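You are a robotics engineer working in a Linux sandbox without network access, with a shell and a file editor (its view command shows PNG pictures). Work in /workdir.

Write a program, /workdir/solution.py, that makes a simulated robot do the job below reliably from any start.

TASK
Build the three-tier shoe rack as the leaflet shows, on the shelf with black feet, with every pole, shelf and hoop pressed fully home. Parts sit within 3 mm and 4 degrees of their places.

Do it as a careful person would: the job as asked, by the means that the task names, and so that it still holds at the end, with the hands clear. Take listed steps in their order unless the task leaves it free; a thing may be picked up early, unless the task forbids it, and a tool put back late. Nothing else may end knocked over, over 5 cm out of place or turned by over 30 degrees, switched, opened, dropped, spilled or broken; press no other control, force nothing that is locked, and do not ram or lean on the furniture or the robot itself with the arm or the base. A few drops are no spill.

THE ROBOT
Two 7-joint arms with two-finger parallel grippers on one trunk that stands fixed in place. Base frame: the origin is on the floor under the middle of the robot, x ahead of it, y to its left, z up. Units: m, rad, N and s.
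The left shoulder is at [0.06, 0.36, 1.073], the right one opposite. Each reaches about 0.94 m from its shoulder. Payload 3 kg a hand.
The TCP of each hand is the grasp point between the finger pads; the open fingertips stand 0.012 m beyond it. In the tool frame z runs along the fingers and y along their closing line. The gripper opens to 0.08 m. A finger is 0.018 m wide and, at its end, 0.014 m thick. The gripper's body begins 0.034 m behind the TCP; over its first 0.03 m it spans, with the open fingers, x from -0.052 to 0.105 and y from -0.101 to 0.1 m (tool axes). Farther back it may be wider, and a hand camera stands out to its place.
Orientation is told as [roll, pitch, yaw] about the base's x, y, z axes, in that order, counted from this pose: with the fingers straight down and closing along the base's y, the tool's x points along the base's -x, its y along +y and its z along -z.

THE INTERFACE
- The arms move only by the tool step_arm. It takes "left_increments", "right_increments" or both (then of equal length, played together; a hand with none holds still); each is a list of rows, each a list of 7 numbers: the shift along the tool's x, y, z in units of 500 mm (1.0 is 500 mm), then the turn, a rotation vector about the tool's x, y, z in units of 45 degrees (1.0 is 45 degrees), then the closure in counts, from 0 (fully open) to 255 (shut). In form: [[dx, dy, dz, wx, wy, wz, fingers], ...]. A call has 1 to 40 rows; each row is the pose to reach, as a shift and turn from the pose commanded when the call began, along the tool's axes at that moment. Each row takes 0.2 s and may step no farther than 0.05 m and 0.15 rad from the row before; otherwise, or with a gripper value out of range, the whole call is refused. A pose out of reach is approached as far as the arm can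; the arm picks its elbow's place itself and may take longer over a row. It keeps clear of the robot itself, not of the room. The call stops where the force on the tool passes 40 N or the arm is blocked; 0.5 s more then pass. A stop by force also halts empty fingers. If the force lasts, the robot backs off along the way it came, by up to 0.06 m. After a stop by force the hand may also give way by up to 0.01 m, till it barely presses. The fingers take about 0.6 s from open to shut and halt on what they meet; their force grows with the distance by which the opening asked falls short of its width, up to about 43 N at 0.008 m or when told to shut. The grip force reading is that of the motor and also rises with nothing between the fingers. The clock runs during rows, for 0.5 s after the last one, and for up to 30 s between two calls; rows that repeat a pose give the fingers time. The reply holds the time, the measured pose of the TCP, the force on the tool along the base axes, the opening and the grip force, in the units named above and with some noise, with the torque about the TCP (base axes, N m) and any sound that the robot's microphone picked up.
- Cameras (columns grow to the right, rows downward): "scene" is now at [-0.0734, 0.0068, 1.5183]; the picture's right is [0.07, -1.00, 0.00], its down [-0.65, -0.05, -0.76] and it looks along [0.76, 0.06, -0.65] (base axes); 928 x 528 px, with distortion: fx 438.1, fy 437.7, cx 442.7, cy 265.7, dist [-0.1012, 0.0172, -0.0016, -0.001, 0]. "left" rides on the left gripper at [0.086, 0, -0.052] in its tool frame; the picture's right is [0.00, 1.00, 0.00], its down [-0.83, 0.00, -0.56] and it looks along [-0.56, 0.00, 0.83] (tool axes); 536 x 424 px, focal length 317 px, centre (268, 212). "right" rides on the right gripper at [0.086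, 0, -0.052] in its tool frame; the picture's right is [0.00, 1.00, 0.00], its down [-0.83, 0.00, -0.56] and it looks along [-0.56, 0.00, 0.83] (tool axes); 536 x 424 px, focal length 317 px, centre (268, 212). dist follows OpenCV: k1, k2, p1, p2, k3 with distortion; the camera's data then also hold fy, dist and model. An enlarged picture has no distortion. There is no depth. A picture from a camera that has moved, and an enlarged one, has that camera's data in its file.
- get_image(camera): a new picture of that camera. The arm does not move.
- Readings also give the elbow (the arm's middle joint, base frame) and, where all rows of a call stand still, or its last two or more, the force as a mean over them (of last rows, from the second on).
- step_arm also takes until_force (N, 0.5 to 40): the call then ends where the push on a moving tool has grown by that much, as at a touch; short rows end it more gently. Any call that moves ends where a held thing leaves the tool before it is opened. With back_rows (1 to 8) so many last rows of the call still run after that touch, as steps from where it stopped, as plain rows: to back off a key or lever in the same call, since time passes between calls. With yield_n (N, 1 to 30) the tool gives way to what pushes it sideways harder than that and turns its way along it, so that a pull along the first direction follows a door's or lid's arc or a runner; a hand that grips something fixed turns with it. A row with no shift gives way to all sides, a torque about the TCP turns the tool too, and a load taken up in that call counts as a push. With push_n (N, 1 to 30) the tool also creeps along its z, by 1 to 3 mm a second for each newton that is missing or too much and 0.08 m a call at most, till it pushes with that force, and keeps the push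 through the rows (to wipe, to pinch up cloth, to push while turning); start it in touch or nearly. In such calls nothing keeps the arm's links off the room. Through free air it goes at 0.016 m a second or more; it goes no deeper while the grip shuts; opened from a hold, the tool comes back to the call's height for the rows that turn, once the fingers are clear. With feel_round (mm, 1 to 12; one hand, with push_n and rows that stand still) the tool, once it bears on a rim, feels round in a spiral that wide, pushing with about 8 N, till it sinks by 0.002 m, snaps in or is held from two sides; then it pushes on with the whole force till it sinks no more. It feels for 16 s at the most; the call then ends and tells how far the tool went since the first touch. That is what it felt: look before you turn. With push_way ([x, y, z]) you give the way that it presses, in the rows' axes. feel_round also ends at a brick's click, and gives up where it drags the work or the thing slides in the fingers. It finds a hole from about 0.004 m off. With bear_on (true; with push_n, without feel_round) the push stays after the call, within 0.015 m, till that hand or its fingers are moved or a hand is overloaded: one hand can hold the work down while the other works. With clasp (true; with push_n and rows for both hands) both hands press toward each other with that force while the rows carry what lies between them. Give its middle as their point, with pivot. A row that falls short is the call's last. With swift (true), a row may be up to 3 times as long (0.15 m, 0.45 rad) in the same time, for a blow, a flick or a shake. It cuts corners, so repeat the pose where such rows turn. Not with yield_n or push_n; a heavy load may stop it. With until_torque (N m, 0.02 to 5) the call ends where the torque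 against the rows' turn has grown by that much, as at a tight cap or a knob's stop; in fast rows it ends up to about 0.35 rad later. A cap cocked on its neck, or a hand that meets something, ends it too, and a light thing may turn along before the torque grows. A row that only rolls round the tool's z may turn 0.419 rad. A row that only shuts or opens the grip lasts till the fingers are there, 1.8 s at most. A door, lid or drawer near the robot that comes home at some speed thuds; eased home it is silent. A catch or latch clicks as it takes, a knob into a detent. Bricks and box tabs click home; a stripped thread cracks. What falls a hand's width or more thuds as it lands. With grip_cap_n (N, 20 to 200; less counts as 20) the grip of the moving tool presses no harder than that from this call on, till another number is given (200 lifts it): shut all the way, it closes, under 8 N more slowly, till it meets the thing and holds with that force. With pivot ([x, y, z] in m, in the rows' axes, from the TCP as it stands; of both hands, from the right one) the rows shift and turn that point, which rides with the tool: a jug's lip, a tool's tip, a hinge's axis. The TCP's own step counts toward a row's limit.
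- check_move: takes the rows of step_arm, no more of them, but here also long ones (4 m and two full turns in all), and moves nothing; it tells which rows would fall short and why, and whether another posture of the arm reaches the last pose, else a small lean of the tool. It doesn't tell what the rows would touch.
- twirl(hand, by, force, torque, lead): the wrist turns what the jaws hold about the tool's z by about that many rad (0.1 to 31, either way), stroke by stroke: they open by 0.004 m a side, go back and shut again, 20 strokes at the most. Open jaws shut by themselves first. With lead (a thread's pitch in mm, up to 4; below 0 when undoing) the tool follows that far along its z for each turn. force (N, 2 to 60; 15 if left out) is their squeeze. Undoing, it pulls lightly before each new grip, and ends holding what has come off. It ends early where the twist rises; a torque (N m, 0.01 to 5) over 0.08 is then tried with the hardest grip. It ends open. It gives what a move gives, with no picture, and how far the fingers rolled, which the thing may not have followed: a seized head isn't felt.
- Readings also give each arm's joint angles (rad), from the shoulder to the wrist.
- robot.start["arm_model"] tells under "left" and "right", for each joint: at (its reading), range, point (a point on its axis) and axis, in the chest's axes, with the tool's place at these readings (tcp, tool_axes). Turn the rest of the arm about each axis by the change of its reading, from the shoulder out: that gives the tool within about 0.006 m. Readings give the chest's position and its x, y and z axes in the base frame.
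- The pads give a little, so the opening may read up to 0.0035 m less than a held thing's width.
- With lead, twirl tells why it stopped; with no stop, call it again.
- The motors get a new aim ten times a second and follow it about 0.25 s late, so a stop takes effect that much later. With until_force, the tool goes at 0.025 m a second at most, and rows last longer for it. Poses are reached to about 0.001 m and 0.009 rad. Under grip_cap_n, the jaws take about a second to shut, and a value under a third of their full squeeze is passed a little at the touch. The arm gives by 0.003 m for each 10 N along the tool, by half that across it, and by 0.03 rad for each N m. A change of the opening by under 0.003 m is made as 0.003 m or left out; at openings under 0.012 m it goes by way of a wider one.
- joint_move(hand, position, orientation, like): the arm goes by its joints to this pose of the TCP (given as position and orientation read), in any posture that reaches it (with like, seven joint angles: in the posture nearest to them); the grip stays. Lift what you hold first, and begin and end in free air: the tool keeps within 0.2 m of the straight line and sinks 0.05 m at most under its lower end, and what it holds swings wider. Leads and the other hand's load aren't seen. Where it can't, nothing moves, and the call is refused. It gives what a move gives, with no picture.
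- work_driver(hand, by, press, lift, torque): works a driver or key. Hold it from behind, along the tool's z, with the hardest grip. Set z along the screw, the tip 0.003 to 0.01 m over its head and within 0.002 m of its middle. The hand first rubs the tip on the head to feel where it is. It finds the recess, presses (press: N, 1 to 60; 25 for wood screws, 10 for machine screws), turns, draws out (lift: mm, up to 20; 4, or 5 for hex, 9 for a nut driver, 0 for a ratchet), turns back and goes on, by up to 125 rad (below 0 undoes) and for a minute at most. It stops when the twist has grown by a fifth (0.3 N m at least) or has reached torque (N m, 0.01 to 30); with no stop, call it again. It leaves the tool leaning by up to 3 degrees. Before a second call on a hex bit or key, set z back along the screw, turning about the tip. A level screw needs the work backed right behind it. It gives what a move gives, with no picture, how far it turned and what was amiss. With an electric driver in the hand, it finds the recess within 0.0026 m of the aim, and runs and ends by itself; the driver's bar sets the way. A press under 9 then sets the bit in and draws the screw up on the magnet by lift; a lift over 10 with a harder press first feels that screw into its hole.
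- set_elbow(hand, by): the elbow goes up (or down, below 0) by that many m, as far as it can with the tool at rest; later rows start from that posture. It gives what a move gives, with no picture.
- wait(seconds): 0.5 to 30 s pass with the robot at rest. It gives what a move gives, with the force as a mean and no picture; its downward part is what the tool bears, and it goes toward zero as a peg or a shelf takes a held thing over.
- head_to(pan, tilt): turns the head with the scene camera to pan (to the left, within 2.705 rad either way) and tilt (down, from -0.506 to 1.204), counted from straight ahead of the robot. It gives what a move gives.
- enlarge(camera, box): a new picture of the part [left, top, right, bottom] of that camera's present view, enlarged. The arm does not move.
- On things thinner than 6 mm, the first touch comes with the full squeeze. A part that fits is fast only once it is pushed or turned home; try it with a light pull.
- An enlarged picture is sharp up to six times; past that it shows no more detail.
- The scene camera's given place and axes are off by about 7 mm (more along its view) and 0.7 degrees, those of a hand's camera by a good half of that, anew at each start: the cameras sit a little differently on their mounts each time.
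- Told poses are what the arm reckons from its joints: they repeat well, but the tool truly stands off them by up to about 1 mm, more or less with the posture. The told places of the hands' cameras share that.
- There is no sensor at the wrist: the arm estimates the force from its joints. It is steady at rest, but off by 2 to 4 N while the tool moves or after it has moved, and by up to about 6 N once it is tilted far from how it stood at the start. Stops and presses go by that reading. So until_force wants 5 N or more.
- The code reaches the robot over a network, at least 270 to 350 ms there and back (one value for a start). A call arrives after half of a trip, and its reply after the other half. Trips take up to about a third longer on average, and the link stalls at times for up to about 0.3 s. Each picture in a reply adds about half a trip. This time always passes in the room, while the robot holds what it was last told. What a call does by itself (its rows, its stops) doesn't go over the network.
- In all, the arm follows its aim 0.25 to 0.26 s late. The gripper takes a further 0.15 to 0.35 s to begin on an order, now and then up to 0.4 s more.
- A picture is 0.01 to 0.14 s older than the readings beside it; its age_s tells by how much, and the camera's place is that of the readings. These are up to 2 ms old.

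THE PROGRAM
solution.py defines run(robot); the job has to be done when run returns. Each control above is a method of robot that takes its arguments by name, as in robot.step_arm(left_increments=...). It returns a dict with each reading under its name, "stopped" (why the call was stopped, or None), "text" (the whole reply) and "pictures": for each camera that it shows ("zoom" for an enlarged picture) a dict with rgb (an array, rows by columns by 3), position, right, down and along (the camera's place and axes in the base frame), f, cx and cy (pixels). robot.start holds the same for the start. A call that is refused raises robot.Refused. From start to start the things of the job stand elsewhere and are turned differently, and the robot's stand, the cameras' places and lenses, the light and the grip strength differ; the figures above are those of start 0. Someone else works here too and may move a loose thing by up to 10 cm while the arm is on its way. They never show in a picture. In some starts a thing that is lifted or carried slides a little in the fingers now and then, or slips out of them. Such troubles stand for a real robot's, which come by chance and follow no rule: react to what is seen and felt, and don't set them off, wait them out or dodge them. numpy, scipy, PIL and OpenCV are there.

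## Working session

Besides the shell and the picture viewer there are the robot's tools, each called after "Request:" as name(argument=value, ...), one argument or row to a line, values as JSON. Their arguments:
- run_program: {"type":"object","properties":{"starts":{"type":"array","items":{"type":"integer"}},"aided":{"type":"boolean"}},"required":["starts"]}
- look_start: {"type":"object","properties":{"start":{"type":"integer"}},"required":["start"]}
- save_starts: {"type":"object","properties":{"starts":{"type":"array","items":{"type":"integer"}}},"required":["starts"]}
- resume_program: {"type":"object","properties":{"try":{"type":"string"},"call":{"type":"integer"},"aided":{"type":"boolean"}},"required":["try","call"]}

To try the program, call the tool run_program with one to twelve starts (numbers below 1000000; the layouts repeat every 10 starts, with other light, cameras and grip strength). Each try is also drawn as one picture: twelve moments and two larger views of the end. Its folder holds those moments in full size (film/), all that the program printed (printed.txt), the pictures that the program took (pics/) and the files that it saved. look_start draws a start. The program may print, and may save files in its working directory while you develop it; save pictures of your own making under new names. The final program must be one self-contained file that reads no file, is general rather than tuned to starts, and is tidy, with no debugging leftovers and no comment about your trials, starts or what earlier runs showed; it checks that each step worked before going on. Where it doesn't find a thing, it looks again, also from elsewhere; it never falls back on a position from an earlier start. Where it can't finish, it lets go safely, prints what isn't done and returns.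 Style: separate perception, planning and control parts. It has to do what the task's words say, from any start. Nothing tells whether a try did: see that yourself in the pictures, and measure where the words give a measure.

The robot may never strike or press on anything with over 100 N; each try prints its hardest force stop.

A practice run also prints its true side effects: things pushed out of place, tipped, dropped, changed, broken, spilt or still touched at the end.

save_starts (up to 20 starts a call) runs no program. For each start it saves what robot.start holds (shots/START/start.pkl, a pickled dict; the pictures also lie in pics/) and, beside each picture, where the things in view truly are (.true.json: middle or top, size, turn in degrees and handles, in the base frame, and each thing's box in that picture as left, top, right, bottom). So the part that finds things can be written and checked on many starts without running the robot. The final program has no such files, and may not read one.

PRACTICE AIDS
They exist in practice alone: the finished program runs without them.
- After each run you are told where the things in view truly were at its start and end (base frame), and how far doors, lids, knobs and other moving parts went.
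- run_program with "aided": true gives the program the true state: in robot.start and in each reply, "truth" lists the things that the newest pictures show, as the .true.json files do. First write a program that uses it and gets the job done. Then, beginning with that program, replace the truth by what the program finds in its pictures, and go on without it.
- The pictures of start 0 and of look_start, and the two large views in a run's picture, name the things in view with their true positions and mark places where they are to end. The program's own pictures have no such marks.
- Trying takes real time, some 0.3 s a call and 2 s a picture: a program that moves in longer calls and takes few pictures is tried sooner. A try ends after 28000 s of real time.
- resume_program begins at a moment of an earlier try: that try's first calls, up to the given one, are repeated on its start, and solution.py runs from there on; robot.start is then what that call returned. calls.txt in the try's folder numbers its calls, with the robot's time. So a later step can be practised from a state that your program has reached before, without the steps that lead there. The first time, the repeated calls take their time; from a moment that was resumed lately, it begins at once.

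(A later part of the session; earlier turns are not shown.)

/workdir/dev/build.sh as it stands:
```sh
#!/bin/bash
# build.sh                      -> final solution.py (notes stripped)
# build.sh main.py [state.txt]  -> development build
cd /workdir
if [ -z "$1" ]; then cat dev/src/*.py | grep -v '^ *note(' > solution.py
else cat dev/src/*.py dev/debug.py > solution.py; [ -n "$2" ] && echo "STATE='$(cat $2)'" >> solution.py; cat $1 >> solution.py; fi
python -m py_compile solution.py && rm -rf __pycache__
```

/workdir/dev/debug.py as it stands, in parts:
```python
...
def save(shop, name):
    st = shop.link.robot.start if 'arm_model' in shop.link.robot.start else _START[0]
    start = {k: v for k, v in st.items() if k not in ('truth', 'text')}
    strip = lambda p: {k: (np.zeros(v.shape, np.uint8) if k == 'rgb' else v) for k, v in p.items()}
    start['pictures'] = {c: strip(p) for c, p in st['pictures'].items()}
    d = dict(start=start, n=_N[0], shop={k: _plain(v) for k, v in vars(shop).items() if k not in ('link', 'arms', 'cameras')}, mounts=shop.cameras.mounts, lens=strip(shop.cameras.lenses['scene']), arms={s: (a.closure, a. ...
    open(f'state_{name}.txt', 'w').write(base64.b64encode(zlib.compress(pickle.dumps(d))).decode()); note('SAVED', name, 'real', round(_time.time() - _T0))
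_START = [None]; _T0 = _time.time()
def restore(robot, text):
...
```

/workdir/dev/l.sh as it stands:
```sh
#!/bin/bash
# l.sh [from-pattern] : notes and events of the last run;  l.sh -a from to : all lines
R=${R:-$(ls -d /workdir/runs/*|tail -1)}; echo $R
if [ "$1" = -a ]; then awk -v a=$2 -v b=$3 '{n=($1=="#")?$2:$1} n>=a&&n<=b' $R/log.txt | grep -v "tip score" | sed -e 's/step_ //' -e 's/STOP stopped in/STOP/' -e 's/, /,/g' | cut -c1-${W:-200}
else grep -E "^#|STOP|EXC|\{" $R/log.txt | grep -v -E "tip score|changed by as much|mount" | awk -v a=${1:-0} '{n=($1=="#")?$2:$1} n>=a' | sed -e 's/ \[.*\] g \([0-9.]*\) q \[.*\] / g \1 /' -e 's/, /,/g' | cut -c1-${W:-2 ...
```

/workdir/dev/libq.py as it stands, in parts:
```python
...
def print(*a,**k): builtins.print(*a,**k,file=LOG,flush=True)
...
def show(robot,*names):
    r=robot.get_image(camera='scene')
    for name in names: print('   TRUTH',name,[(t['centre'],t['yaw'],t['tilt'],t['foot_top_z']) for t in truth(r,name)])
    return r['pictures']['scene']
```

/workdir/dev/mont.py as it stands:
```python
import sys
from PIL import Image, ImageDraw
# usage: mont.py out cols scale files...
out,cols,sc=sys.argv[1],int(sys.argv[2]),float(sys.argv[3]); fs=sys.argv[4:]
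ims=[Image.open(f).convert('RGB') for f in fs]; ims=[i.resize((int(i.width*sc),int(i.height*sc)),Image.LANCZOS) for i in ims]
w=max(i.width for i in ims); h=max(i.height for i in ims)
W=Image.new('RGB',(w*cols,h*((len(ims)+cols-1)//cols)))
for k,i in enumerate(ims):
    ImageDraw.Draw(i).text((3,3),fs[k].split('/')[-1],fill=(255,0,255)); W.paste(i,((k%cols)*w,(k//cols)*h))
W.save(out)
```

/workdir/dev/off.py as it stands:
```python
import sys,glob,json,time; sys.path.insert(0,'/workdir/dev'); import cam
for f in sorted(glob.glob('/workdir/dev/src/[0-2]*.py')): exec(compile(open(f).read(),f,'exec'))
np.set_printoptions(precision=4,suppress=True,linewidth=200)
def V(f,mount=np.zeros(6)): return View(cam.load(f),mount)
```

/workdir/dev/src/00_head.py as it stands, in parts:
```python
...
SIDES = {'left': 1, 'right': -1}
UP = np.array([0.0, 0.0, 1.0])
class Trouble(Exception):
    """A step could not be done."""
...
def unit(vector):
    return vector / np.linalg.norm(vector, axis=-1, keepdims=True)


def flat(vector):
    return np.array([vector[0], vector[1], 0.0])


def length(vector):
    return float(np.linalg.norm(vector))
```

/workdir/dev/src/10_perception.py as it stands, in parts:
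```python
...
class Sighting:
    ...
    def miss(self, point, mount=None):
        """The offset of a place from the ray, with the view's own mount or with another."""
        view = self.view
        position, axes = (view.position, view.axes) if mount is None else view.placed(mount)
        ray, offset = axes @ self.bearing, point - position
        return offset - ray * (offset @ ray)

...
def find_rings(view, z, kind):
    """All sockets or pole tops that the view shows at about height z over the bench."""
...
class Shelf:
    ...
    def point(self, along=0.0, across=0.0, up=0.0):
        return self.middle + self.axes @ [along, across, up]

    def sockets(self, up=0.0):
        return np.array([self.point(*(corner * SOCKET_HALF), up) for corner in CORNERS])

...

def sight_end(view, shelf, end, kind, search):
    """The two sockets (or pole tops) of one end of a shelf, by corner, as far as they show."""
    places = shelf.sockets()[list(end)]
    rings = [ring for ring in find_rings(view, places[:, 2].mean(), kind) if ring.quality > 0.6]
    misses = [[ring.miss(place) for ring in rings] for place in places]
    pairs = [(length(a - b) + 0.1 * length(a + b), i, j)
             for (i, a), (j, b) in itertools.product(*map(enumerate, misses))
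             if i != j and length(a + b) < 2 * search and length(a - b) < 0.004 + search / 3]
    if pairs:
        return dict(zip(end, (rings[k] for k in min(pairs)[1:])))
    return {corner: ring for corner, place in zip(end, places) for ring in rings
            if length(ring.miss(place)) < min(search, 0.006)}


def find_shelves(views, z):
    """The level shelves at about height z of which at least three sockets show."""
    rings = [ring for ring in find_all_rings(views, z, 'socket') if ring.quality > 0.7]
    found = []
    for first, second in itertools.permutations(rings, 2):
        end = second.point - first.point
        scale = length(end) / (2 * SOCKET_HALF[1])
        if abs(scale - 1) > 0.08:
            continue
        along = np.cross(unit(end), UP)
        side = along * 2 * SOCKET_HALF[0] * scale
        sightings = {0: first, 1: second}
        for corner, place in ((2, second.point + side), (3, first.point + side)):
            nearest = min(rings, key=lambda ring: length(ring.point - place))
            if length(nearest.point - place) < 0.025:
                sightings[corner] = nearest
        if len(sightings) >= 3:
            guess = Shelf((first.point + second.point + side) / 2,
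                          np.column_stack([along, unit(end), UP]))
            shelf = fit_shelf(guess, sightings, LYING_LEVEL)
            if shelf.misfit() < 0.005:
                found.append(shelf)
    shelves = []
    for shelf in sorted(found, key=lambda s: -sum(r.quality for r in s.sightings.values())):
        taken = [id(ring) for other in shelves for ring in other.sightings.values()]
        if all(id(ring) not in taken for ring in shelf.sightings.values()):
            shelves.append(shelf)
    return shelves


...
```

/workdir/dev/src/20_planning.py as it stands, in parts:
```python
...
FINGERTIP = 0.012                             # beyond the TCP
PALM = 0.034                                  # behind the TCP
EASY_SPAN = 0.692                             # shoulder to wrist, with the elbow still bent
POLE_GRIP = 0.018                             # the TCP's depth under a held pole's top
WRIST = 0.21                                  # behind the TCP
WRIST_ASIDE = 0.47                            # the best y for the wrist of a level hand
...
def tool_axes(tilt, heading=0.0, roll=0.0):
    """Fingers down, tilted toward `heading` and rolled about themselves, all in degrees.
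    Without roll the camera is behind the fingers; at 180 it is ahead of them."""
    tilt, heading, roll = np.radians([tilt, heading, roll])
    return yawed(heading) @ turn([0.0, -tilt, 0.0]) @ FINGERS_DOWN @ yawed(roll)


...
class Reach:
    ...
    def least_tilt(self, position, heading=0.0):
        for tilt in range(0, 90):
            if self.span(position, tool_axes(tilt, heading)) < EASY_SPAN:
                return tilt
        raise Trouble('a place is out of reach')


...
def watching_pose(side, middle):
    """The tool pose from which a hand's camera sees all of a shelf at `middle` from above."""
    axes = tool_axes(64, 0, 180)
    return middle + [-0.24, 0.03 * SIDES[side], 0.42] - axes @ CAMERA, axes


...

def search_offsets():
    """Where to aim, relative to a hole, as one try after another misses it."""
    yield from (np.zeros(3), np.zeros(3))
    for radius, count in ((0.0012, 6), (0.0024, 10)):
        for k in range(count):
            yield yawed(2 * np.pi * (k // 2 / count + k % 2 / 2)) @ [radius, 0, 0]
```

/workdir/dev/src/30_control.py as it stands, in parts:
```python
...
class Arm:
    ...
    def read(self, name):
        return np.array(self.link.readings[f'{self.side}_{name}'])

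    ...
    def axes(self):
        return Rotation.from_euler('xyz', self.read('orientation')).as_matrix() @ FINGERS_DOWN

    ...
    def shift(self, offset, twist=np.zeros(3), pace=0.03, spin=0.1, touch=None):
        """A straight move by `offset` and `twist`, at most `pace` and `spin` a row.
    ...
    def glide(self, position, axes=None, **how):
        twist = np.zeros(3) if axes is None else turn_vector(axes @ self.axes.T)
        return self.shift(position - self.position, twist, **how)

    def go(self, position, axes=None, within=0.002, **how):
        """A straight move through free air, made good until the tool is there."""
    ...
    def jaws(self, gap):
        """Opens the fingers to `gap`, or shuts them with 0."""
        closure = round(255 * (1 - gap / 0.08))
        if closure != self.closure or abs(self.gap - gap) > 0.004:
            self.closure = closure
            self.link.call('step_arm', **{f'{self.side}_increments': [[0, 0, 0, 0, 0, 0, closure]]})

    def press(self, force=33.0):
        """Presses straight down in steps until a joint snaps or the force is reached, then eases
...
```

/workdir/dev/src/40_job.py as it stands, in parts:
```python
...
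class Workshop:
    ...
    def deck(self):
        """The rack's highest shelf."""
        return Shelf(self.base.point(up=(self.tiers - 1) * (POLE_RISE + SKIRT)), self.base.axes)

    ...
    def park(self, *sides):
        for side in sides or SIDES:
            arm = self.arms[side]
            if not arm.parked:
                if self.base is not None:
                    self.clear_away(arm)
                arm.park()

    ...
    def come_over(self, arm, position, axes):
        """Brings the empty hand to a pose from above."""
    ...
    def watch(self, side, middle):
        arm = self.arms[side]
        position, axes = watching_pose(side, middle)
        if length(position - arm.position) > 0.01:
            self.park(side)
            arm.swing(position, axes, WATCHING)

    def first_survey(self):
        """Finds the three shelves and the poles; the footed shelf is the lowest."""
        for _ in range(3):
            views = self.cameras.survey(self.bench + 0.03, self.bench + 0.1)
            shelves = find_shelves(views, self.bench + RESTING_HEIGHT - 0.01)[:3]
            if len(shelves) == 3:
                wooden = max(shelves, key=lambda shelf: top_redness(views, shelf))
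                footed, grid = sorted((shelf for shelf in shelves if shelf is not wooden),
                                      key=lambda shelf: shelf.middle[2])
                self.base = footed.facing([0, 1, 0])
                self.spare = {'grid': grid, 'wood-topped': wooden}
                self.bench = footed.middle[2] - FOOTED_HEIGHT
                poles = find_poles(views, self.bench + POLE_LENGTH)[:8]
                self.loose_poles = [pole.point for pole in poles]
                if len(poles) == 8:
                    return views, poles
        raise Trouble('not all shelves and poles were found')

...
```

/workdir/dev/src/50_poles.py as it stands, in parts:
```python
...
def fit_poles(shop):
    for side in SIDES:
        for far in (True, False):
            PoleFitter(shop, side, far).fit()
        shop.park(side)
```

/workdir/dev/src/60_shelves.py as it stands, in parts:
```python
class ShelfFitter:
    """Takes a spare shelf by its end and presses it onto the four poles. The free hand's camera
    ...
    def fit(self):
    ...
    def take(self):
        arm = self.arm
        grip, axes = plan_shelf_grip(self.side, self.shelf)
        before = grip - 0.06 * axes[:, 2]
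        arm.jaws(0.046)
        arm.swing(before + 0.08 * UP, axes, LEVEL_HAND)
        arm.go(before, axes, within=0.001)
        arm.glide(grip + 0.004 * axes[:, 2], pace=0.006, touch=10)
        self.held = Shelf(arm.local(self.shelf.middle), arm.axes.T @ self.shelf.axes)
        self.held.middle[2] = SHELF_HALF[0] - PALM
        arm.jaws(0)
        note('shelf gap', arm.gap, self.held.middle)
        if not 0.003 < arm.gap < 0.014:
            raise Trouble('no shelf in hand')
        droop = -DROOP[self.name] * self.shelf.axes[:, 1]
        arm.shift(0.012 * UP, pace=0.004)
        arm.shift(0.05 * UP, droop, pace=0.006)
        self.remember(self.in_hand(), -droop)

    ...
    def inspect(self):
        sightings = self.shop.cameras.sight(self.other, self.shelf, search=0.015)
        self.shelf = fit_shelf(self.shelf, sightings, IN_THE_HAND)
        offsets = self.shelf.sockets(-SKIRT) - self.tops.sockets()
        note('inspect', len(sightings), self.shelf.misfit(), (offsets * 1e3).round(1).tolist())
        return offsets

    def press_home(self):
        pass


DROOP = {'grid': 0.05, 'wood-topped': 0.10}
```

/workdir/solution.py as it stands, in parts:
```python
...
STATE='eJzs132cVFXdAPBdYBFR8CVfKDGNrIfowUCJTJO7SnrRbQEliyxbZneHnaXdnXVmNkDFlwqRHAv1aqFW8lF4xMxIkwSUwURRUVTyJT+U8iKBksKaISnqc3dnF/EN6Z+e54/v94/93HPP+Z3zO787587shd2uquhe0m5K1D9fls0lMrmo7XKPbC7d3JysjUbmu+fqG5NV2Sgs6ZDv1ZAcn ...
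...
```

Request:
resume_program(
  try="016_start4",
  call=28,
  aided=true,
)

```text
start 4: the program crashed; ended at 270 s after 135 calls; force stops 0; side effects: sr middle is still touched; picture: runs/018_start4/film.png
truly, at the start (base frame, m): footed shelf middle [0.765, -0.035, 0.76], turned -90.0 degrees; grid shelf middle [0.85, 0.422, 0.787], turned 0.0 degrees; wood-topped shelf middle [0.85, -0.492, 0.788], turned 0.0 degrees; copper pole middle [0.63, 0.27, 0.834], turned -90.0 degrees; copper pole middle [0.685, 0.27, 0.834], turned -90.0 degrees; copper pole middle [0.74, 0.27, 0.834], turned -90.0 degrees; copper pole middle [0.795, 0.27, 0.834], turned -90.0 degrees; copper pole middle [0.63, -0.34, 0.834], turned -90.0 degrees; copper pole middle [0.685, -0.34, 0.834], turned -90.0 degrees; copper pole middle [0.74, -0.34, 0.834], turned -90.0 degrees; copper pole middle [0.795, -0.34, 0.834], turned -90.0 degrees; copper hoop middle [0.955, 0.27, 0.802], turned -90.0 degrees; copper hoop middle [0.955, -0.34, 0.802], turned -90.0 degrees; drying block middle [0.835, -0.34, 0.754], turned -90.0 degrees; drying rest middle [0.85, -0.492, 0.762], turned -90.0 degrees; drying block middle [0.835, 0.27, 0.754], turned -90.0 degrees
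truly, at the end (base frame, m): footed shelf middle [0.763, -0.034, 0.76], turned -90.0 degrees; grid shelf middle [0.761, -0.031, 1.009], turned -90.0 degrees; wood-topped shelf middle [0.85, -0.492, 0.788], turned 0.0 degrees; copper pole middle [0.63, 0.27, 0.834], turned -90.0 degrees; copper pole middle [0.685, 0.27, 0.834], turned -90.0 degrees; copper pole middle [0.673, 0.206, 0.857], turned -97.0 degrees; copper pole middle [0.85, 0.207, 0.857], turned -119.0 degrees; copper pole middle [0.63, -0.34, 0.834], turned -90.0 degrees; copper pole middle [0.685, -0.34, 0.834], turned -90.0 degrees; copper pole middle [0.676, -0.275, 0.857], turned -86.0 degrees; copper pole middle [0.853, -0.274, 0.857], turned -63.0 degrees; copper hoop middle [0.955, 0.27, 0.802], turned -90.0 degrees; copper hoop middle [0.955, -0.34, 0.802], turned -90.0 degrees; drying block middle [0.835, 0.27, 0.754], turned -90.0 degrees; drying rest middle [0.85, 0.422, 0.762], turned -90.0 degrees; shoe rack leaflet middle [1.089, -0.035, 0.873], turned -90.0 degrees
Traceback (most recent call last):
  File "solution.py", line 1270, in run
    ShelfFitter(shop, 'grid').fit(); save(shop, 'laid1')
    ~~~~~~~~~~~~~~~~~~~~~~~~~~~~~^^
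  File "solution.py", line 1058, in fit
    self.engage()
    ~~~~~~~~~~~^^
  File "solution.py", line 1163, in engage
    self.look(0.04)
    ~~~~~~~~~^^^^^^
  File "solution.py", line 1145, in look
    raise Trouble('held shelf not seen')
<run_path>.Trouble: held shelf not seen
```

```bash
cd /workdir && dev/l.sh
```

```text
/workdir/runs/018_start4
# 28 plan left [0.7935 0.2704 0.9283] [0.8516 0.2061 0.7793] tilt 10.0000 cam [-0.8925 -0.4162 -0.1736] room 0.0121
# 41 look (0.7750 0.0106 [ 0.0003 -0.      0.    ]) [ 0.0003 -0.0003  0.    ]
# 44 enter 0.0064 [ 0.0006 -0.0003 -0.0064] [ 0.0004 -0.0009  0.1816]
50 step_ l 83.5 g 0.0221  {'heard': 'snap'}
# 51 press True [-0.0005  0.0006  0.1717]
# 54 top (1.0000 0.0094 [-0.0019  0.0013  0.    ])
# 54 plan left [0.7387 0.2703 0.9283] [0.6756 0.2054 0.7793] tilt 0.0000 cam [-1.  0.  0.] room 0.0200
# 66 look (0.7417 0.0106 [-0.0016  0.0009  0.    ]) [0.0003 0.     0.    ]
# 69 enter 0.0053 [ 0.0009 -0.0002 -0.0053] [ 0.0002 -0.0001  0.1827]
75 step_ l 120.1 g 0.0226  {'heard': 'snap'}
# 76 press True [-0.0007 -0.0002  0.1723]
# 79 top (1.0000 0.0095 [-0.0021  0.0008  0.    ])
# 81 plan right [ 0.7967 -0.34    0.9283] [ 0.8534 -0.2749  0.7793] tilt 8.0000 cam [-0.8975  0.4185 -0.1392] room 0.0131
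# 93 look (0.8000 0.0107 [-0.0006  0.0021  0.    ]) [0.0002 0.0004 0.    ]
# 96 enter 0.0074 [ 0.0002 -0.0005 -0.0074] [ 0.0017 -0.0008  0.1806]
101 step_ r 161.7 g 0.0221  {'heard': 'snap'}
# 102 press True [ 0.0003 -0.0008  0.1715]
# 105 top (1.0000 0.0097 [-0.0006  0.0001  0.    ])
# 105 plan right [ 0.7415 -0.34    0.9283] [ 0.6774 -0.2756  0.7793] tilt 0.0000 cam [-1.  0.  0.] room 0.0200
# 117 look (0.7250 0.0107 [-0.0004  0.0014  0.    ]) [0.0001 0.002  0.    ]
# 120 enter 0.0071 [ 0.0001  0.0005 -0.0071] [-0.0009 -0.0019  0.1809]
126 step_ r 198.7 g 0.0226  {'heard': 'snap'}
# 127 press True [-0.0003 -0.0003  0.1718]
# 130 top (0.9417 0.0098 [-0.0009  0.0015  0.    ])
# 132 SAVED poles1 real 152
# 135 tops [-0.0029  0.004   0.0017] ([-0.5 -0.2] [0.5 0. ] [ 0.2 -0. ] [-0.1  0.2]) (0.9333 1.0000 0.9333 1.0000)
# 137 locate [0.8478 0.4222 0.8049] [ 1.      0.0028 -0.    ] 4 0.0003
# 148 locate [0.7964 0.4226 0.8048] [ 1.      0.0016 -0.    ] 4 0.0003
# 153 shelf gap 0.0075 [ 0.0252 -0.006   0.2185]
```

```bash
cd /workdir && dev/l.sh -a 138 170; R=$(ls -d runs/*|tail -1); python dev/mont.py /tmp/m.png 2 0.9 $(ls $R/pics/*zoom.png | tail -8 | sed -n '1p;2p;7p;8p')
```

```text
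/workdir/runs/018_start4
138 l 215.2 [0.3799,0.4699,1.2497] [0.002,-0.262,0.002] F [-0.6,-0.4,1.8] M [0.01,0.11,-0.06] g 0.0476 q [-0.21,-0.85,-0.11,2.41,-0.01,1.33,-0.29]  
139 joint l 218.6 [0.7977,0.4218,1.011] [0.0,-0.173,-0.005] F [-0.8,0.7,0.9] M [-0.1,0.08,-0.12] g 0.0476 q [-0.09,0.56,-0.0,1.47,0.02,0.94,-0.1]  
140 l 220.7 [0.7987,0.4222,0.8326] [0.0,-0.178,0.005] F [-0.8,0.6,2.7] M [0.03,0.02,-0.04] g 0.0476 q [-0.09,0.81,0.0,1.53,0.03,0.62,-0.1]  
141 l 223.1 [0.7983,0.422,0.8183] [0.0,-0.177,0.004] F [-1.0,1.5,1.9] M [-0.23,0.02,-0.07] g 0.0476 q [-0.09,0.84,0.0,1.53,0.03,0.6,-0.1] STOP row 8 (left hand): the force on the tool changed by as mu
142 l 224.2 [0.7988,0.422,0.8183] [0.0,-0.18,0.005] F [-0.3,1.2,7.4] M [-0.19,0.03,-0.07] g 0.0476 q [-0.09,0.84,0.0,1.52,0.03,0.6,-0.1]  
143 l 227.0 [0.7432,0.4222,0.8183] [0.0,-0.183,0.005] F [2.0,0.4,8.5] M [0.11,0.21,-0.13] g 0.0476 q [-0.1,0.7,0.0,1.8,0.03,0.46,-0.11]  
144 l 228.1 [0.7424,0.4224,0.8242] [0.0,-0.176,0.005] F [-0.2,-0.2,0.1] M [-0.02,0.21,0.04] g 0.0476 q [-0.09,0.68,0.0,1.81,0.03,0.48,-0.11]  
145 l 230.3 [0.742,0.4219,1.011] [0.0,-0.176,0.004] F [-0.1,0.7,0.3] M [-0.14,0.1,-0.1] g 0.0476 q [-0.09,0.38,-0.0,1.76,0.02,0.83,-0.1]  
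146 joint l 233.4 [0.3801,0.4702,1.2493] [-0.004,-0.265,0.005] F [-0.1,0.9,2.0] M [-0.1,0.05,-0.2] g 0.0476 q [-0.2,-0.85,-0.12,2.41,-0.01,1.32,-0.28]  
# 148 locate [0.7964 0.4226 0.8048] [ 1.      0.0016 -0.    ] 4 0.0003
149 l 236.0 [0.3803,0.47,1.2495] [-0.004,-0.264,0.005] F [-0.3,1.0,1.9] M [-0.14,0.05,-0.23] g 0.0476 q [-0.2,-0.85,-0.12,2.41,-0.01,1.32,-0.28]  
150 joint l 240.9 [0.5174,0.4471,0.8797] [-1.574,0.0,1.569] F [-1.6,-0.4,4.1] M [-0.17,0.58,0.14] g 0.0476 q [-0.56,0.32,0.2,2.81,2.76,1.53,-1.62]  
151 l 242.5 [0.5179,0.4478,0.7997] [-1.569,0.0,1.578] F [-2.2,-0.3,4.0] M [-0.26,0.55,0.07] g 0.0476 q [-0.55,0.64,0.14,2.68,2.71,1.69,-1.72]  
152 l 245.9 [0.5822,0.4463,0.7997] [-1.567,-0.002,1.578] F [-2.2,-0.5,2.8] M [-0.3,0.55,0.06] g 0.0476 q [-0.53,0.67,0.2,2.52,2.78,1.55,-1.7]  
153 l 247.6 [0.5827,0.4466,0.8016] [-1.59,0.002,1.578] F [-1.3,-0.8,6.0] M [-0.38,-0.18,0.13] g 0.0075 q [-0.53,0.68,0.2,2.51,2.78,1.58,-1.7]  
# 153 shelf gap 0.0075 [ 0.0252 -0.006   0.2185]
154 l 249.0 [0.582,0.4466,0.8124] [-1.585,0.002,1.578] F [-2.0,-0.9,3.9] M [-0.34,0.03,0.26] g 0.007 q [-0.53,0.64,0.21,2.53,2.79,1.56,-1.69]  
155 l 251.7 [0.5828,0.4468,0.8618] [-1.618,0.0,1.58] F [-1.8,-0.8,1.2] M [-0.01,0.79,0.12] g 0.0055 q [-0.55,0.48,0.24,2.6,2.81,1.52,-1.66]  
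156 l 253.9 [0.5833,0.4466,0.9611] [-1.616,-0.002,1.572] F [-1.8,-0.3,0.7] M [-0.17,0.84,0.06] g 0.0055 q [-0.83,0.15,0.56,2.69,2.86,1.28,-1.56]  
157 l 256.0 [0.5947,0.4464,1.0394] [-1.619,-0.002,1.573] F [-2.1,-1.4,2.4] M [-0.2,0.95,0.27] g 0.0055 q [-2.09,0.3,1.82,2.64,2.84,0.99,-1.69]  
158 l 258.8 [0.6038,0.3551,1.0384] [-1.616,0.003,1.191] F [-2.0,0.3,2.1] M [0.14,0.99,0.15] g 0.0055 q [-1.9,0.25,1.74,2.6,2.5,1.0,-1.44]  
159 l 262.6 [0.6333,0.274,1.0401] [-1.621,-0.003,0.787] F [-2.5,0.7,1.4] M [0.41,0.61,0.21] g 0.0055 q [-1.33,0.34,1.27,2.42,2.09,1.0,-1.25]  
160 l 265.6 [0.6898,0.2158,1.0389] [-1.615,-0.007,0.396] F [-1.6,0.9,1.1] M [0.48,0.5,0.14] g 0.0055 q [-0.96,0.63,1.04,2.07,1.55,0.97,-0.96]  
161 l 268.6 [0.7862,0.1877,1.0392] [-1.618,0.0,0.014] F [-2.2,0.6,0.4] M [0.66,0.34,0.18] g 0.0055 q [-0.58,1.0,0.82,1.37,1.03,1.27,-0.52]  
```

View /tmp/m.png

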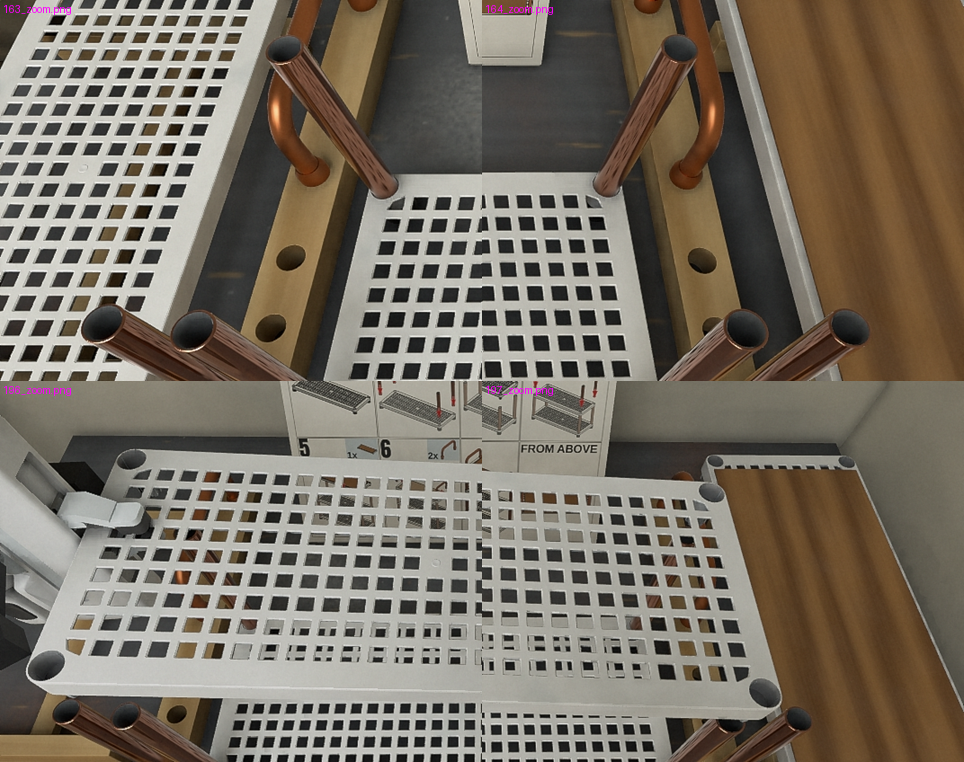

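```bash
cd /workdir && cat >> dev/off.py <<'E'

import re
def note(*a): print(*a)
def mounts(run):
    m=[np.array([float(x) for x in re.search(r'\[(.*?)\]',l).group(1).split()]) for l in open(f'/workdir/runs/{run}/log.txt') if ' mount ' in l]
    return {'l':m[-4],'r':m[-2],'s':m[-1]}
E
cat > /tmp/a.py <<'E'
exec(open('/workdir/dev/off.py').read())
m=mounts('016_start4')['r']
for n in ('196','197'):
    v=V(f'/workdir/runs/018_start4/pics/{n}_zoom.png',m); print(v.f)
    for z in (1.042,1.03,1.01):
        print(n,z,[(r.point.round(4).tolist(),round(r.radius,4),round(r.quality,2)) for r in find_rings(v,z,'socket')])
E
python /tmp/a.py
```

```text
645.2
196 1.042 [([0.6743, 0.2118, 1.042], np.float64(0.0108), np.float64(0.96)), ([0.8517, 0.2123, 1.042], np.float64(0.0106), np.float64(0.97)), ([0.7775, 0.2204, 1.042], np.float64(0.01), np.float64(0.45)), ([0.9208, 0.0067, 1.042], np.float64(0.0102), np.float64(0.52))]
196 1.03 [([0.6797, 0.2218, 1.03], np.float64(0.0112), np.float64(0.96)), ([0.8634, 0.2223, 1.03], np.float64(0.011), np.float64(0.97)), ([0.935, 0.0094, 1.03], np.float64(0.0106), np.float64(0.51))]
196 1.01 [([0.6885, 0.2365, 1.01], np.float64(0.0104), np.float64(0.47)), ([0.8829, 0.2387, 1.01], np.float64(0.0115), np.float64(0.82))]
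651.6
197 1.042 [([0.9056, -0.1385, 1.042], np.float64(0.0101), np.float64(0.49)), ([0.66, -0.2548, 1.042], np.float64(0.0095), np.float64(0.99)), ([0.8949, -0.1585, 1.042], np.float64(0.0109), np.float64(0.56)), ([0.93, -0.1411, 1.042], np.float64(0.0106), np.float64(0.49)), ([0.9227, -0.1632, 1.042], np.float64(0.0107), np.float64(0.47)), ([0.9025, -0.0945, 1.042], np.float64(0.0102), np.float64(0.45))]
197 1.03 [([0.6649, -0.2614, 1.03], np.float64(0.0098), np.float64(0.99)), ([0.9192, -0.1409, 1.03], np.float64(0.0105), np.float64(0.51)), ([0.8331, -0.262, 1.03], np.float64(0.0097), np.float64(0.79)), ([0.9082, -0.1617, 1.03], np.float64(0.0112), np.float64(0.57)), ([0.9495, -0.1435, 1.03], np.float64(0.0096), np.float64(0.55)), ([0.9363, -0.1662, 1.03], np.float64(0.0107), np.float64(0.47))]
197 1.01 [([0.6731, -0.2723, 1.01], np.float64(0.0104), np.float64(0.99)), ([0.8509, -0.2729, 1.01], np.float64(0.0102), np.float64(0.81)), ([0.9739, -0.1477, 1.01], np.float64(0.0101), np.float64(0.47))]
```

```bash
cd /workdir && python - <<'E'
p='dev/src/10_perception.py'; s=open(p).read()
old=s[s.index("def sight_end("):s.index("def find_shelves(")]
new='''def sight_end(view, shelf, end, kind, search):
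    """The two sockets (or pole tops) of one end of a shelf, by corner, as far as they show."""
    places = shelf.sockets()[list(end)]
    single = {}
    for lower in (0, 0.02, -0.02, 0.04)[:1 + int(search / 0.012)]:
        rings = [ring for ring in find_rings(view, places[:, 2].mean() - lower, kind)
                 if ring.quality > 0.6]
        misses = [[ring.miss(place) for ring in rings] for place in places]
        pairs = [(length(a - b) + 0.1 * length(a + b), i, j)
                 for (i, a), (j, b) in itertools.product(*map(enumerate, misses))
                 if i != j and length(a + b) < 2 * search and length(a - b) < 0.004 + search / 3]
        if pairs:
            return dict(zip(end, (rings[k] for k in min(pairs)[1:])))
        single.update({corner: ring for corner, place in zip(end, places) for ring in rings
                       if length(ring.miss(place)) < 0.006})
    return single


'''
s=s.replace(old,new); open(p,'w').write(s)
p='dev/src/20_planning.py'; s=open(p).read()
s=s.replace("[-0.24, 0.03 * SIDES[side], 0.42]","[-0.24, 0.015 * SIDES[side], 0.42]")
s=s.replace("WRIST = 0.21 ","DROOP = 0.115                                 # of a shelf that is held by its end\nWRIST = 0.21 ")
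open(p,'w').write(s)
p='dev/src/60_shelves.py'; s=open(p).read()
s=s.replace("-DROOP[self.name] *","-DROOP *").replace('''DROOP = {'grid': 0.05, 'wood-topped': 0.10}


''','')
s=s.replace("arm.glide(grip + 0.004 * axes[:, 2], pace=0.006, touch=10)","""beyond = min(0.006, self.shop.bench_edge + PALM - 0.003 - grip[0])
        arm.glide(grip + beyond * axes[:, 2], pace=0.006, touch=10)""")
open(p,'w').write(s)
E
cat > dev/m1.py <<'E'
def run(robot):
    shop = restore(robot, STATE)
    ShelfFitter(shop, 'grid').fit(); save(shop, 'laid1')
E
dev/build.sh dev/m1.py runs/018_start4/state_poles1.txt; sed -n 130,134p runs/018_start4/calls.txt; grep -n "^13[12] " runs/018_start4/log.txt | cut -c1-60
```

```text
130 203.2 s get_image
131 204.5 s step_arm
132 207.5 s joint_move
133 210.8 s joint_move
134 211.2 s enlarge
115:131 step_ r 204.5 [0.6771, -0.2742, 1.0114] [-0.002, -0.
116:132 joint r 207.5 [0.3799, -0.4704, 1.2497] [0.002, -0.2
```

Request:
resume_program(
  try="018_start4",
  call=132,
  aided=true,
)

```text
start 4: the program crashed; ended at 208 s after 0 calls; force stops 0; side effects: none; picture: runs/019_start4/film.png
truly, at the start (base frame, m): footed shelf middle [0.765, -0.035, 0.76], turned -90.0 degrees; grid shelf middle [0.85, 0.422, 0.787], turned 0.0 degrees; wood-topped shelf middle [0.85, -0.492, 0.788], turned 0.0 degrees; copper pole middle [0.63, 0.27, 0.834], turned -90.0 degrees; copper pole middle [0.685, 0.27, 0.834], turned -90.0 degrees; copper pole middle [0.74, 0.27, 0.834], turned -90.0 degrees; copper pole middle [0.795, 0.27, 0.834], turned -90.0 degrees; copper pole middle [0.63, -0.34, 0.834], turned -90.0 degrees; copper pole middle [0.685, -0.34, 0.834], turned -90.0 degrees; copper pole middle [0.74, -0.34, 0.834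], turned -90.0 degrees; copper pole middle [0.795, -0.34, 0.834], turned -90.0 degrees; copper hoop middle [0.955, 0.27, 0.802], turned -90.0 degrees; copper hoop middle [0.955, -0.34, 0.802], turned -90.0 degrees; drying block middle [0.835, -0.34, 0.754], turned -90.0 degrees; drying rest middle [0.85, -0.492, 0.762], turned -90.0 degrees; drying block middle [0.835, 0.27, 0.754], turned -90.0 degrees
truly, at the end (base frame, m): footed shelf middle [0.763, -0.034, 0.76], turned -90.0 degrees; grid shelf middle [0.85, 0.422, 0.787], turned 0.0 degrees; wood-topped shelf middle [0.85, -0.492, 0.788], turned 0.0 degrees; copper pole middle [0.63, 0.27, 0.834], turned -90.0 degrees; copper pole middle [0.685, 0.27, 0.834], turned -90.0 degrees; copper pole middle [0.673, 0.206, 0.857], turned -97.0 degrees; copper pole middle [0.85, 0.207, 0.857], turned -119.0 degrees; copper pole middle [0.63, -0.34, 0.834], turned -90.0 degrees; copper pole middle [0.685, -0.34, 0.834], turned -90.0 degrees; copper pole middle [0.676, -0.275, 0.857], turned -86.0 degrees; copper pole middle [0.853, -0.274, 0.857], turned -63.0 degrees; copper hoop middle [0.955, 0.27, 0.802], turned -90.0 degrees; copper hoop middle [0.955, -0.34, 0.802], turned -90.0 degrees
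Traceback (most recent call last):
  File "solution.py", line 1271, in run
    shop = restore(robot, STATE)
  File "solution.py", line 1264, in restore
    shop = Workshop(Fake); shop.link.robot = robot; shop.link.readings = robot.start
  File "solution.py", line 815, in __init__
    self.cameras = Cameras(self.link, self.arms)
                   ~~~~~~~^^^^^^^^^^^^^^^^^^^^^^
  File "solution.py", line 747, in __init__
    self.lenses = {name: link.readings['pictures'][name] for name in self.mounts}
                         ~~~~~~~~~~~~~~~~~~~~~~~~~^^^^^^
KeyError: 'scene'
```

```bash
cd /workdir && dev/l.sh
```

```text
/workdir/runs/019_start4
```

```bash
cd /workdir && python - <<'E'
import pickle,zlib,base64
p='dev/debug.py'; s=open(p).read()
s=s.replace("st = shop.link.robot.start if 'arm_model' in shop.link.robot.start else _START[0]","st = _START[0] or shop.link.robot.start")
open(p,'w').write(s)
L=lambda f: pickle.loads(zlib.decompress(base64.b64decode(open(f).read())))
a=L('runs/016_start4/state_ready.txt'); b=L('runs/018_start4/state_poles1.txt'); b['start']=a['start']
open('runs/018_start4/state_poles1.txt','w').write(base64.b64encode(zlib.compress(pickle.dumps(b))).decode())
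E
dev/build.sh dev/m1.py runs/018_start4/state_poles1.txt
```

```text
(no output)
```

Request:
resume_program(
  try="018_start4",
  call=132,
  aided=true,
)

```text
start 4: the program ran to its end; ended at 294 s after 53 calls; force stops 0; side effects: none; picture: runs/020_start4/film.png
truly, at the start (base frame, m): footed shelf middle [0.765, -0.035, 0.76], turned -90.0 degrees; grid shelf middle [0.85, 0.422, 0.787], turned 0.0 degrees; wood-topped shelf middle [0.85, -0.492, 0.788], turned 0.0 degrees; copper pole middle [0.63, 0.27, 0.834], turned -90.0 degrees; copper pole middle [0.685, 0.27, 0.834], turned -90.0 degrees; copper pole middle [0.74, 0.27, 0.834], turned -90.0 degrees; copper pole middle [0.795, 0.27, 0.834], turned -90.0 degrees; copper pole middle [0.63, -0.34, 0.834], turned -90.0 degrees; copper pole middle [0.685, -0.34, 0.834], turned -90.0 degrees; copper pole middle [0.74, -0.34, 0.834], turned -90.0 degrees; copper pole middle [0.795, -0.34, 0.834], turned -90.0 degrees; copper hoop middle [0.955, 0.27, 0.802], turned -90.0 degrees; copper hoop middle [0.955, -0.34, 0.802], turned -90.0 degrees; drying block middle [0.835, -0.34, 0.754], turned -90.0 degrees; drying rest middle [0.85, -0.492, 0.762], turned -90.0 degrees; drying block middle [0.835, 0.27, 0.754], turned -90.0 degrees
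truly, at the end (base frame, m): footed shelf middle [0.763, -0.034, 0.76], turned -90.0 degrees; grid shelf middle [0.763, -0.034, 0.957], turned -90.0 degrees; wood-topped shelf middle [0.85, -0.492, 0.788], turned 0.0 degrees; copper pole middle [0.63, 0.27, 0.834], turned -90.0 degrees; copper pole middle [0.685, 0.27, 0.834], turned -90.0 degrees; copper pole middle [0.674, 0.206, 0.857], turned -97.0 degrees; copper pole middle [0.85, 0.207, 0.857], turned -119.0 degrees; copper pole middle [0.63, -0.34, 0.834], turned -90.0 degrees; copper pole middle [0.685, -0.34, 0.834], turned -90.0 degrees; copper pole middle [0.677, -0.275, 0.857], turned -86.0 degrees; copper pole middle [0.853, -0.274, 0.857], turned -63.0 degrees; copper hoop middle [0.955, 0.27, 0.802], turned -90.0 degrees; copper hoop middle [0.955, -0.34, 0.802], turned -90.0 degrees; drying block middle [0.835, 0.27, 0.754], turned -90.0 degrees; drying rest middle [0.85, 0.422, 0.762], turned -90.0 degrees; shoe rack leaflet middle [1.089, -0.035, 0.873], turned -90.0 degrees
```

```bash
cd /workdir && dev/l.sh
```

```text
/workdir/runs/020_start4
# 135 tops [-0.0029  0.0036  0.0014] ([-0.5 -0.2] [0.5 0. ] [ 0.2 -0. ] [-0.1  0.2]) (1.0000 1.0000 0.9167 1.0000)
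# 137 locate [0.8478 0.4222 0.8049] [ 1.      0.0028 -0.    ] 4 0.0003
# 148 locate [0.7958 0.4221 0.8048] [ 1.      0.0005 -0.    ] 4 0.0003
# 153 shelf gap 0.0075 [ 0.0248 -0.0068  0.2185]
# 163 look 4 0.0001 off ((0.3000 1.2000 52.6000) (0.2000 -1.1000 53.2000) (-6.1000 -1.1000 52.9000) (-6.1000 1.3000 52.3000)) vs guess ((0.1000 1.8000 -2.5000) (-9.0000 -1.5000 -1.8000)) droop 0.1106
# 166 look 4 0.0000 off ((-0.4000 1.0000 37.7000) (-0.4000 0.5000 37.2000) (-2.0000 0.6000 25.9000) (-2.0000 1.2000 26.4000)) vs guess ((-0.5000 -0.7000 0.2000) (3.4000 0.7000 1.6000)) droop 0.1076
# 169 look 4 0.0001 off ((0.1000 -0.5000 20.5000) (0.1000 0.5000 20.6000) (2.9000 0.7000 5.5000) (2.9000 -0.3000 5.4000)) vs guess ((-0.2000 0.2000 1.0000) (-0.2000 0.3000 -0.4000)) droop 0.1103
# 172 look 4 0.0001 off ((-3.0000 -1.3000 20.0000) (-3.0000 -0.3000 20.1000) (-0.2000 -0.0000 5.3000) (-0.2000 -1.0000 5.2000)) vs guess ((0.2000 -0.1000 -0.5000) (0.2000 -0.2000 0.7000)) droop 0.1078
# 175 look 4 0.0001 off ((-2.4000 -1.4000 8.5000) (-2.5000 -0.4000 8.5000) (0.2000 -0.2000 -5.9000) (0.2000 -1.2000 -5.9000)) vs guess ((-0.0000 -0.2000 -0.1000) (-0.2000 -0.2000 -0.7000)) droop 0.1089
# 178 look 4 0.0001 off ((-0.3000 -0.2000 9.1000) (-0.3000 0.2000 9.0000) (0.8000 0.5000 -5.8000) (0.8000 0.1000 -5.7000)) vs guess ((0.3000 -0.2000 0.6000) (0.7000 -0.0000 0.2000)) droop 0.1097
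# 181 look 4 0.0001 off ((-0.7000 -0.9000 -10.6000) (-0.7000 -0.3000 -11.0000) (0.8000 -0.3000 -12.9000) (0.8000 -0.9000 -12.4000)) vs guess ((-0.5000 0.0000 -0.8000) (-0.2000 0.2000 1.7000)) droop 0.1049
# 185 inspect 4 0.0001 ((-0.6000 -1.0000 5.3000) (-0.6000 -0.5000 4.8000) (0.9000 -0.5000 3.0000) (0.9000 -1.0000 3.5000))
# 185 SAVED laid1 real 75
```

```bash
cd /workdir && python - <<'E'
p='dev/src/60_shelves.py'; s=open(p).read()
s=s.replace('''    def press_home(self):
        pass
''','''    def press_home(self):
        shop = self.shop
        shop.tiers, shop.poles = shop.tiers + 1, {}
        del shop.spare[self.name]
        for side in (self.side, self.other):
            shop.park(*(other for other in SIDES if other != side))
            for corner in self.shelf.sockets():
                if corner[1] * SIDES[side] > shop.base.middle[1] * SIDES[side]:
                    spot = flat(corner) + 0.022 * unit(flat(self.shelf.middle - corner)) + shop.deck().middle[2] * UP
                    shop.press_on(side, spot)
        shop.park(self.other)
        shop.watch(self.other, self.tops.middle)
        self.inspect()
        shop.park()
''')
open(p,'w').write(s)
p='dev/src/40_job.py'; s=open(p).read()
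s=s.replace('''    def first_survey(self):''','''    def press_on(self, side, spot):
        """Presses down with the shut fingers where `spot` is to end up. Tells whether a joint
        snapped, and how far above the spot the fingers stopped."""
        arm = self.arms[side]
        position, axes = plan_press(arm.reach, spot)
        arm.jaws(0)
        self.come_over(arm, position + 0.03 * UP, axes)
        arm.go(position + 0.022 * UP, axes, within=0.001)
        if arm.glide(position - 0.008 * UP, pace=0.002, touch=7):
            raise Trouble('nothing was felt where a part was to be pressed')
        snapped, lowest = arm.press()
        note('press_on', snapped, lowest - position[2])
        arm.shift(0.02 * UP)
        return snapped, lowest - position[2]

    def first_survey(self):''')
open(p,'w').write(s)
p='dev/src/20_planning.py'; s=open(p).read()
s=s.replace('''def search_offsets():''','''def plan_press(reach, spot):
    """The tool's pose with the lowest edge of the shut fingertips on `spot`."""
    heading = reach.heading(spot) / 2
    tilt = reach.least_tilt(spot + 0.045 * UP, heading)
    axes = tool_axes(tilt, heading)
    return spot - axes @ [FINGER_EDGE * min(tilt / 10, 1), 0, FINGERTIP], axes


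def search_offsets():''')
s=s.replace("PALM = 0.034 ","FINGER_EDGE = 0.008                           # from a fingertip's middle\nPALM = 0.034 ")
open(p,'w').write(s)
E
cat > dev/m1.py <<'E'
def run(robot):
    shop = restore(robot, STATE)
    ShelfFitter(shop, 'grid').fit(); save(shop, 'shelf1')
    fit_poles(shop); save(shop, 'poles2')
    ShelfFitter(shop, 'wood-topped').fit(); save(shop, 'shelf2')
E
dev/build.sh dev/m1.py runs/018_start4/state_poles1.txt
```

```text
(no output)
```

Request:
resume_program(
  try="018_start4",
  call=132,
  aided=true,
)

```text
start 4: the program crashed; ended at 225 s after 11 calls; force stops 1, the hardest at 40 N; side effects: none; picture: runs/021_start4/film.png
truly, at the start (base frame, m): footed shelf middle [0.765, -0.035, 0.76], turned -90.0 degrees; grid shelf middle [0.85, 0.422, 0.787], turned 0.0 degrees; wood-topped shelf middle [0.85, -0.492, 0.788], turned 0.0 degrees; copper pole middle [0.63, 0.27, 0.834], turned -90.0 degrees; copper pole middle [0.685, 0.27, 0.834], turned -90.0 degrees; copper pole middle [0.74, 0.27, 0.834], turned -90.0 degrees; copper pole middle [0.795, 0.27, 0.834], turned -90.0 degrees; copper pole middle [0.63, -0.34, 0.834], turned -90.0 degrees; copper pole middle [0.685, -0.34, 0.834], turned -90.0 degrees; copper pole middle [0.74, -0.34, 0.834], turned -90.0 degrees; copper pole middle [0.795, -0.34, 0.834], turned -90.0 degrees; copper hoop middle [0.955, 0.27, 0.802], turned -90.0 degrees; copper hoop middle [0.955, -0.34, 0.802], turned -90.0 degrees; drying block middle [0.835, -0.34, 0.754], turned -90.0 degrees; drying rest middle [0.85, -0.492, 0.762], turned -90.0 degrees; drying block middle [0.835, 0.27, 0.754], turned -90.0 degrees
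truly, at the end (base frame, m): footed shelf middle [0.763, -0.034, 0.76], turned -90.0 degrees; grid shelf middle [0.851, 0.421, 0.787], turned 0.0 degrees; wood-topped shelf middle [0.85, -0.492, 0.788], turned 0.0 degrees; copper pole middle [0.63, 0.27, 0.834], turned -90.0 degrees; copper pole middle [0.685, 0.27, 0.834], turned -90.0 degrees; copper pole middle [0.673, 0.206, 0.857], turned -97.0 degrees; copper pole middle [0.85, 0.207, 0.857], turned -119.0 degrees; copper pole middle [0.63, -0.34, 0.834], turned -90.0 degrees; copper pole middle [0.685, -0.34, 0.834], turned -90.0 degrees; copper pole middle [0.676, -0.275, 0.857], turned -86.0 degrees; copper pole middle [0.853, -0.274, 0.857], turned -63.0 degrees; copper hoop middle [0.955, 0.27, 0.802], turned -90.0 degrees; copper hoop middle [0.955, -0.34, 0.802], turned -90.0 degrees; drying rest middle [0.85, 0.422, 0.762], turned -90.0 degrees; drying block middle [0.835, 0.27, 0.754], turned -90.0 degrees
Traceback (most recent call last):
  File "solution.py", line 1308, in run
    ShelfFitter(shop, 'grid').fit(); save(shop, 'shelf1')
    ~~~~~~~~~~~~~~~~~~~~~~~~~~~~~^^
  File "solution.py", line 1084, in fit
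    self.draw_out()
    ~~~~~~~~~~~~~^^
  File "solution.py", line 1125, in draw_out
    arm.shift(way * 1.08, pace=0.006)
    ~~~~~~~~~^^^^^^^^^^^^^^^^^^^^^^^^
  File "solution.py", line 665, in shift
    raise Blocked(f'the {self.side} arm was stopped')
<run_path>.Blocked: the left arm was stopped
```

```bash
cd /workdir && dev/l.sh 178
```

```text
/workdir/runs/021_start4
```

```bash
cd /workdir && W=330 dev/l.sh -a 138 145; R=runs/020_start4 dev/l.sh -a 140 143; ls runs/021_start4/film
```

```text
/workdir/runs/021_start4
138 l 215.0 [0.3798,0.47,1.2497] [0.002,-0.262,0.002] F [-0.3,-0.3,1.6] M [-0.09,0.17,-0.12] g 0.0476 q [-0.21,-0.85,-0.11,2.41,-0.01,1.33,-0.29]  
139 joint l 218.3 [0.7983,0.4215,1.0115] [-0.004,-0.171,0.002] F [-0.9,0.4,1.5] M [0.02,0.09,0.0] g 0.0476 q [-0.09,0.56,-0.0,1.47,0.02,0.94,-0.1]  
140 l 220.4 [0.7977,0.4235,0.8313] [0.005,-0.176,0.0] F [-0.8,0.1,0.6] M [-0.05,0.11,-0.12] g 0.0476 q [-0.08,0.81,-0.0,1.54,0.02,0.62,-0.1]  
141 l 222.7 [0.7983,0.4227,0.8184] [0.005,-0.176,0.0] F [-1.2,1.0,1.7] M [-0.07,-0.02,-0.13] g 0.0476 q [-0.08,0.84,-0.0,1.52,0.02,0.6,-0.1] STOP row 7 (left hand): the force on the tool changed by as much as was asked; the commanded pose now li 
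142 l 223.7 [0.7986,0.4226,0.8181] [0.002,-0.178,0.0] F [-3.2,1.0,7.9] M [-0.24,0.05,-0.18] g 0.0476 q [-0.09,0.84,0.0,1.52,0.02,0.6,-0.1]  
143 l 224.9 [0.7986,0.4224,0.8182] [0.0,-0.178,0.0] F [-5.8,-0.1,10.5] M [-0.06,0.13,-0.18] g 0.0476 q [-0.09,0.84,0.0,1.53,0.02,0.6,-0.1] STOP row 2 (left hand): the force on the tool passed its limit at 40 N (the readings are from after the  
runs/020_start4
140 l 220.5 [0.7981,0.4222,0.8315] [0.0,-0.178,-0.005] F [-0.6,0.6,1.0] M [-0.1,0.07,-0.17] g 0.0476 q [-0.09,0.81,0.0,1.53,0.03,0.62,-0.11]  
141 l 222.8 [0.7986,0.4223,0.818] [0.0,-0.178,-0.005] F [-0.6,1.1,1.7] M [-0.18,0.06,-0.12] g 0.0476 q [-0.09,0.84,0.0,1.52,0.03,0.6,-0.11] STOP row 7 (left hand): the force on the tool changed by as 
142 l 223.8 [0.7985,0.4222,0.8181] [0.0,-0.18,-0.005] F [-0.7,1.0,6.1] M [-0.25,0.14,-0.09] g 0.0476 q [-0.09,0.84,0.0,1.53,0.03,0.6,-0.11]  
143 l 226.7 [0.7431,0.4221,0.8183] [0.0,-0.183,-0.007] F [1.2,0.1,6.5] M [-0.06,-0.12,-0.09] g 0.0476 q [-0.1,0.7,0.01,1.8,0.03,0.46,-0.13]  
00_204s.png
01_204s.png
02_204s.png
03_218s.png
04_218s.png
05_218s.png
06_218s.png
07_218s.png
08_218s.png
09_225s.png
10_225s.png
11_225s.png
```

```bash
cd /workdir && grep "^143" runs/021_start4/log.txt | cut -c1-600; python - <<'E'
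from PIL import Image
im=Image.open('/workdir/runs/021_start4/film.png'); print(im.size)
im.crop((0,im.height//2,im.width,im.height)).resize((im.width*2//3,im.height//3)).save('/tmp/m.png')
E
```

```text
143 step_ l 224.9 [0.7986, 0.4224, 0.8182] [0.0, -0.178, 0.0] F [-5.8, -0.1, 10.5] M [-0.06, 0.13, -0.18] g 0.0476 q [-0.09, 0.84, 0.0, 1.53, 0.02, 0.6, -0.1] STOP stopped in row 2 (left hand): the force on the tool passed its limit at 40 N (the readings are from after the  
(1280, 1000)
```

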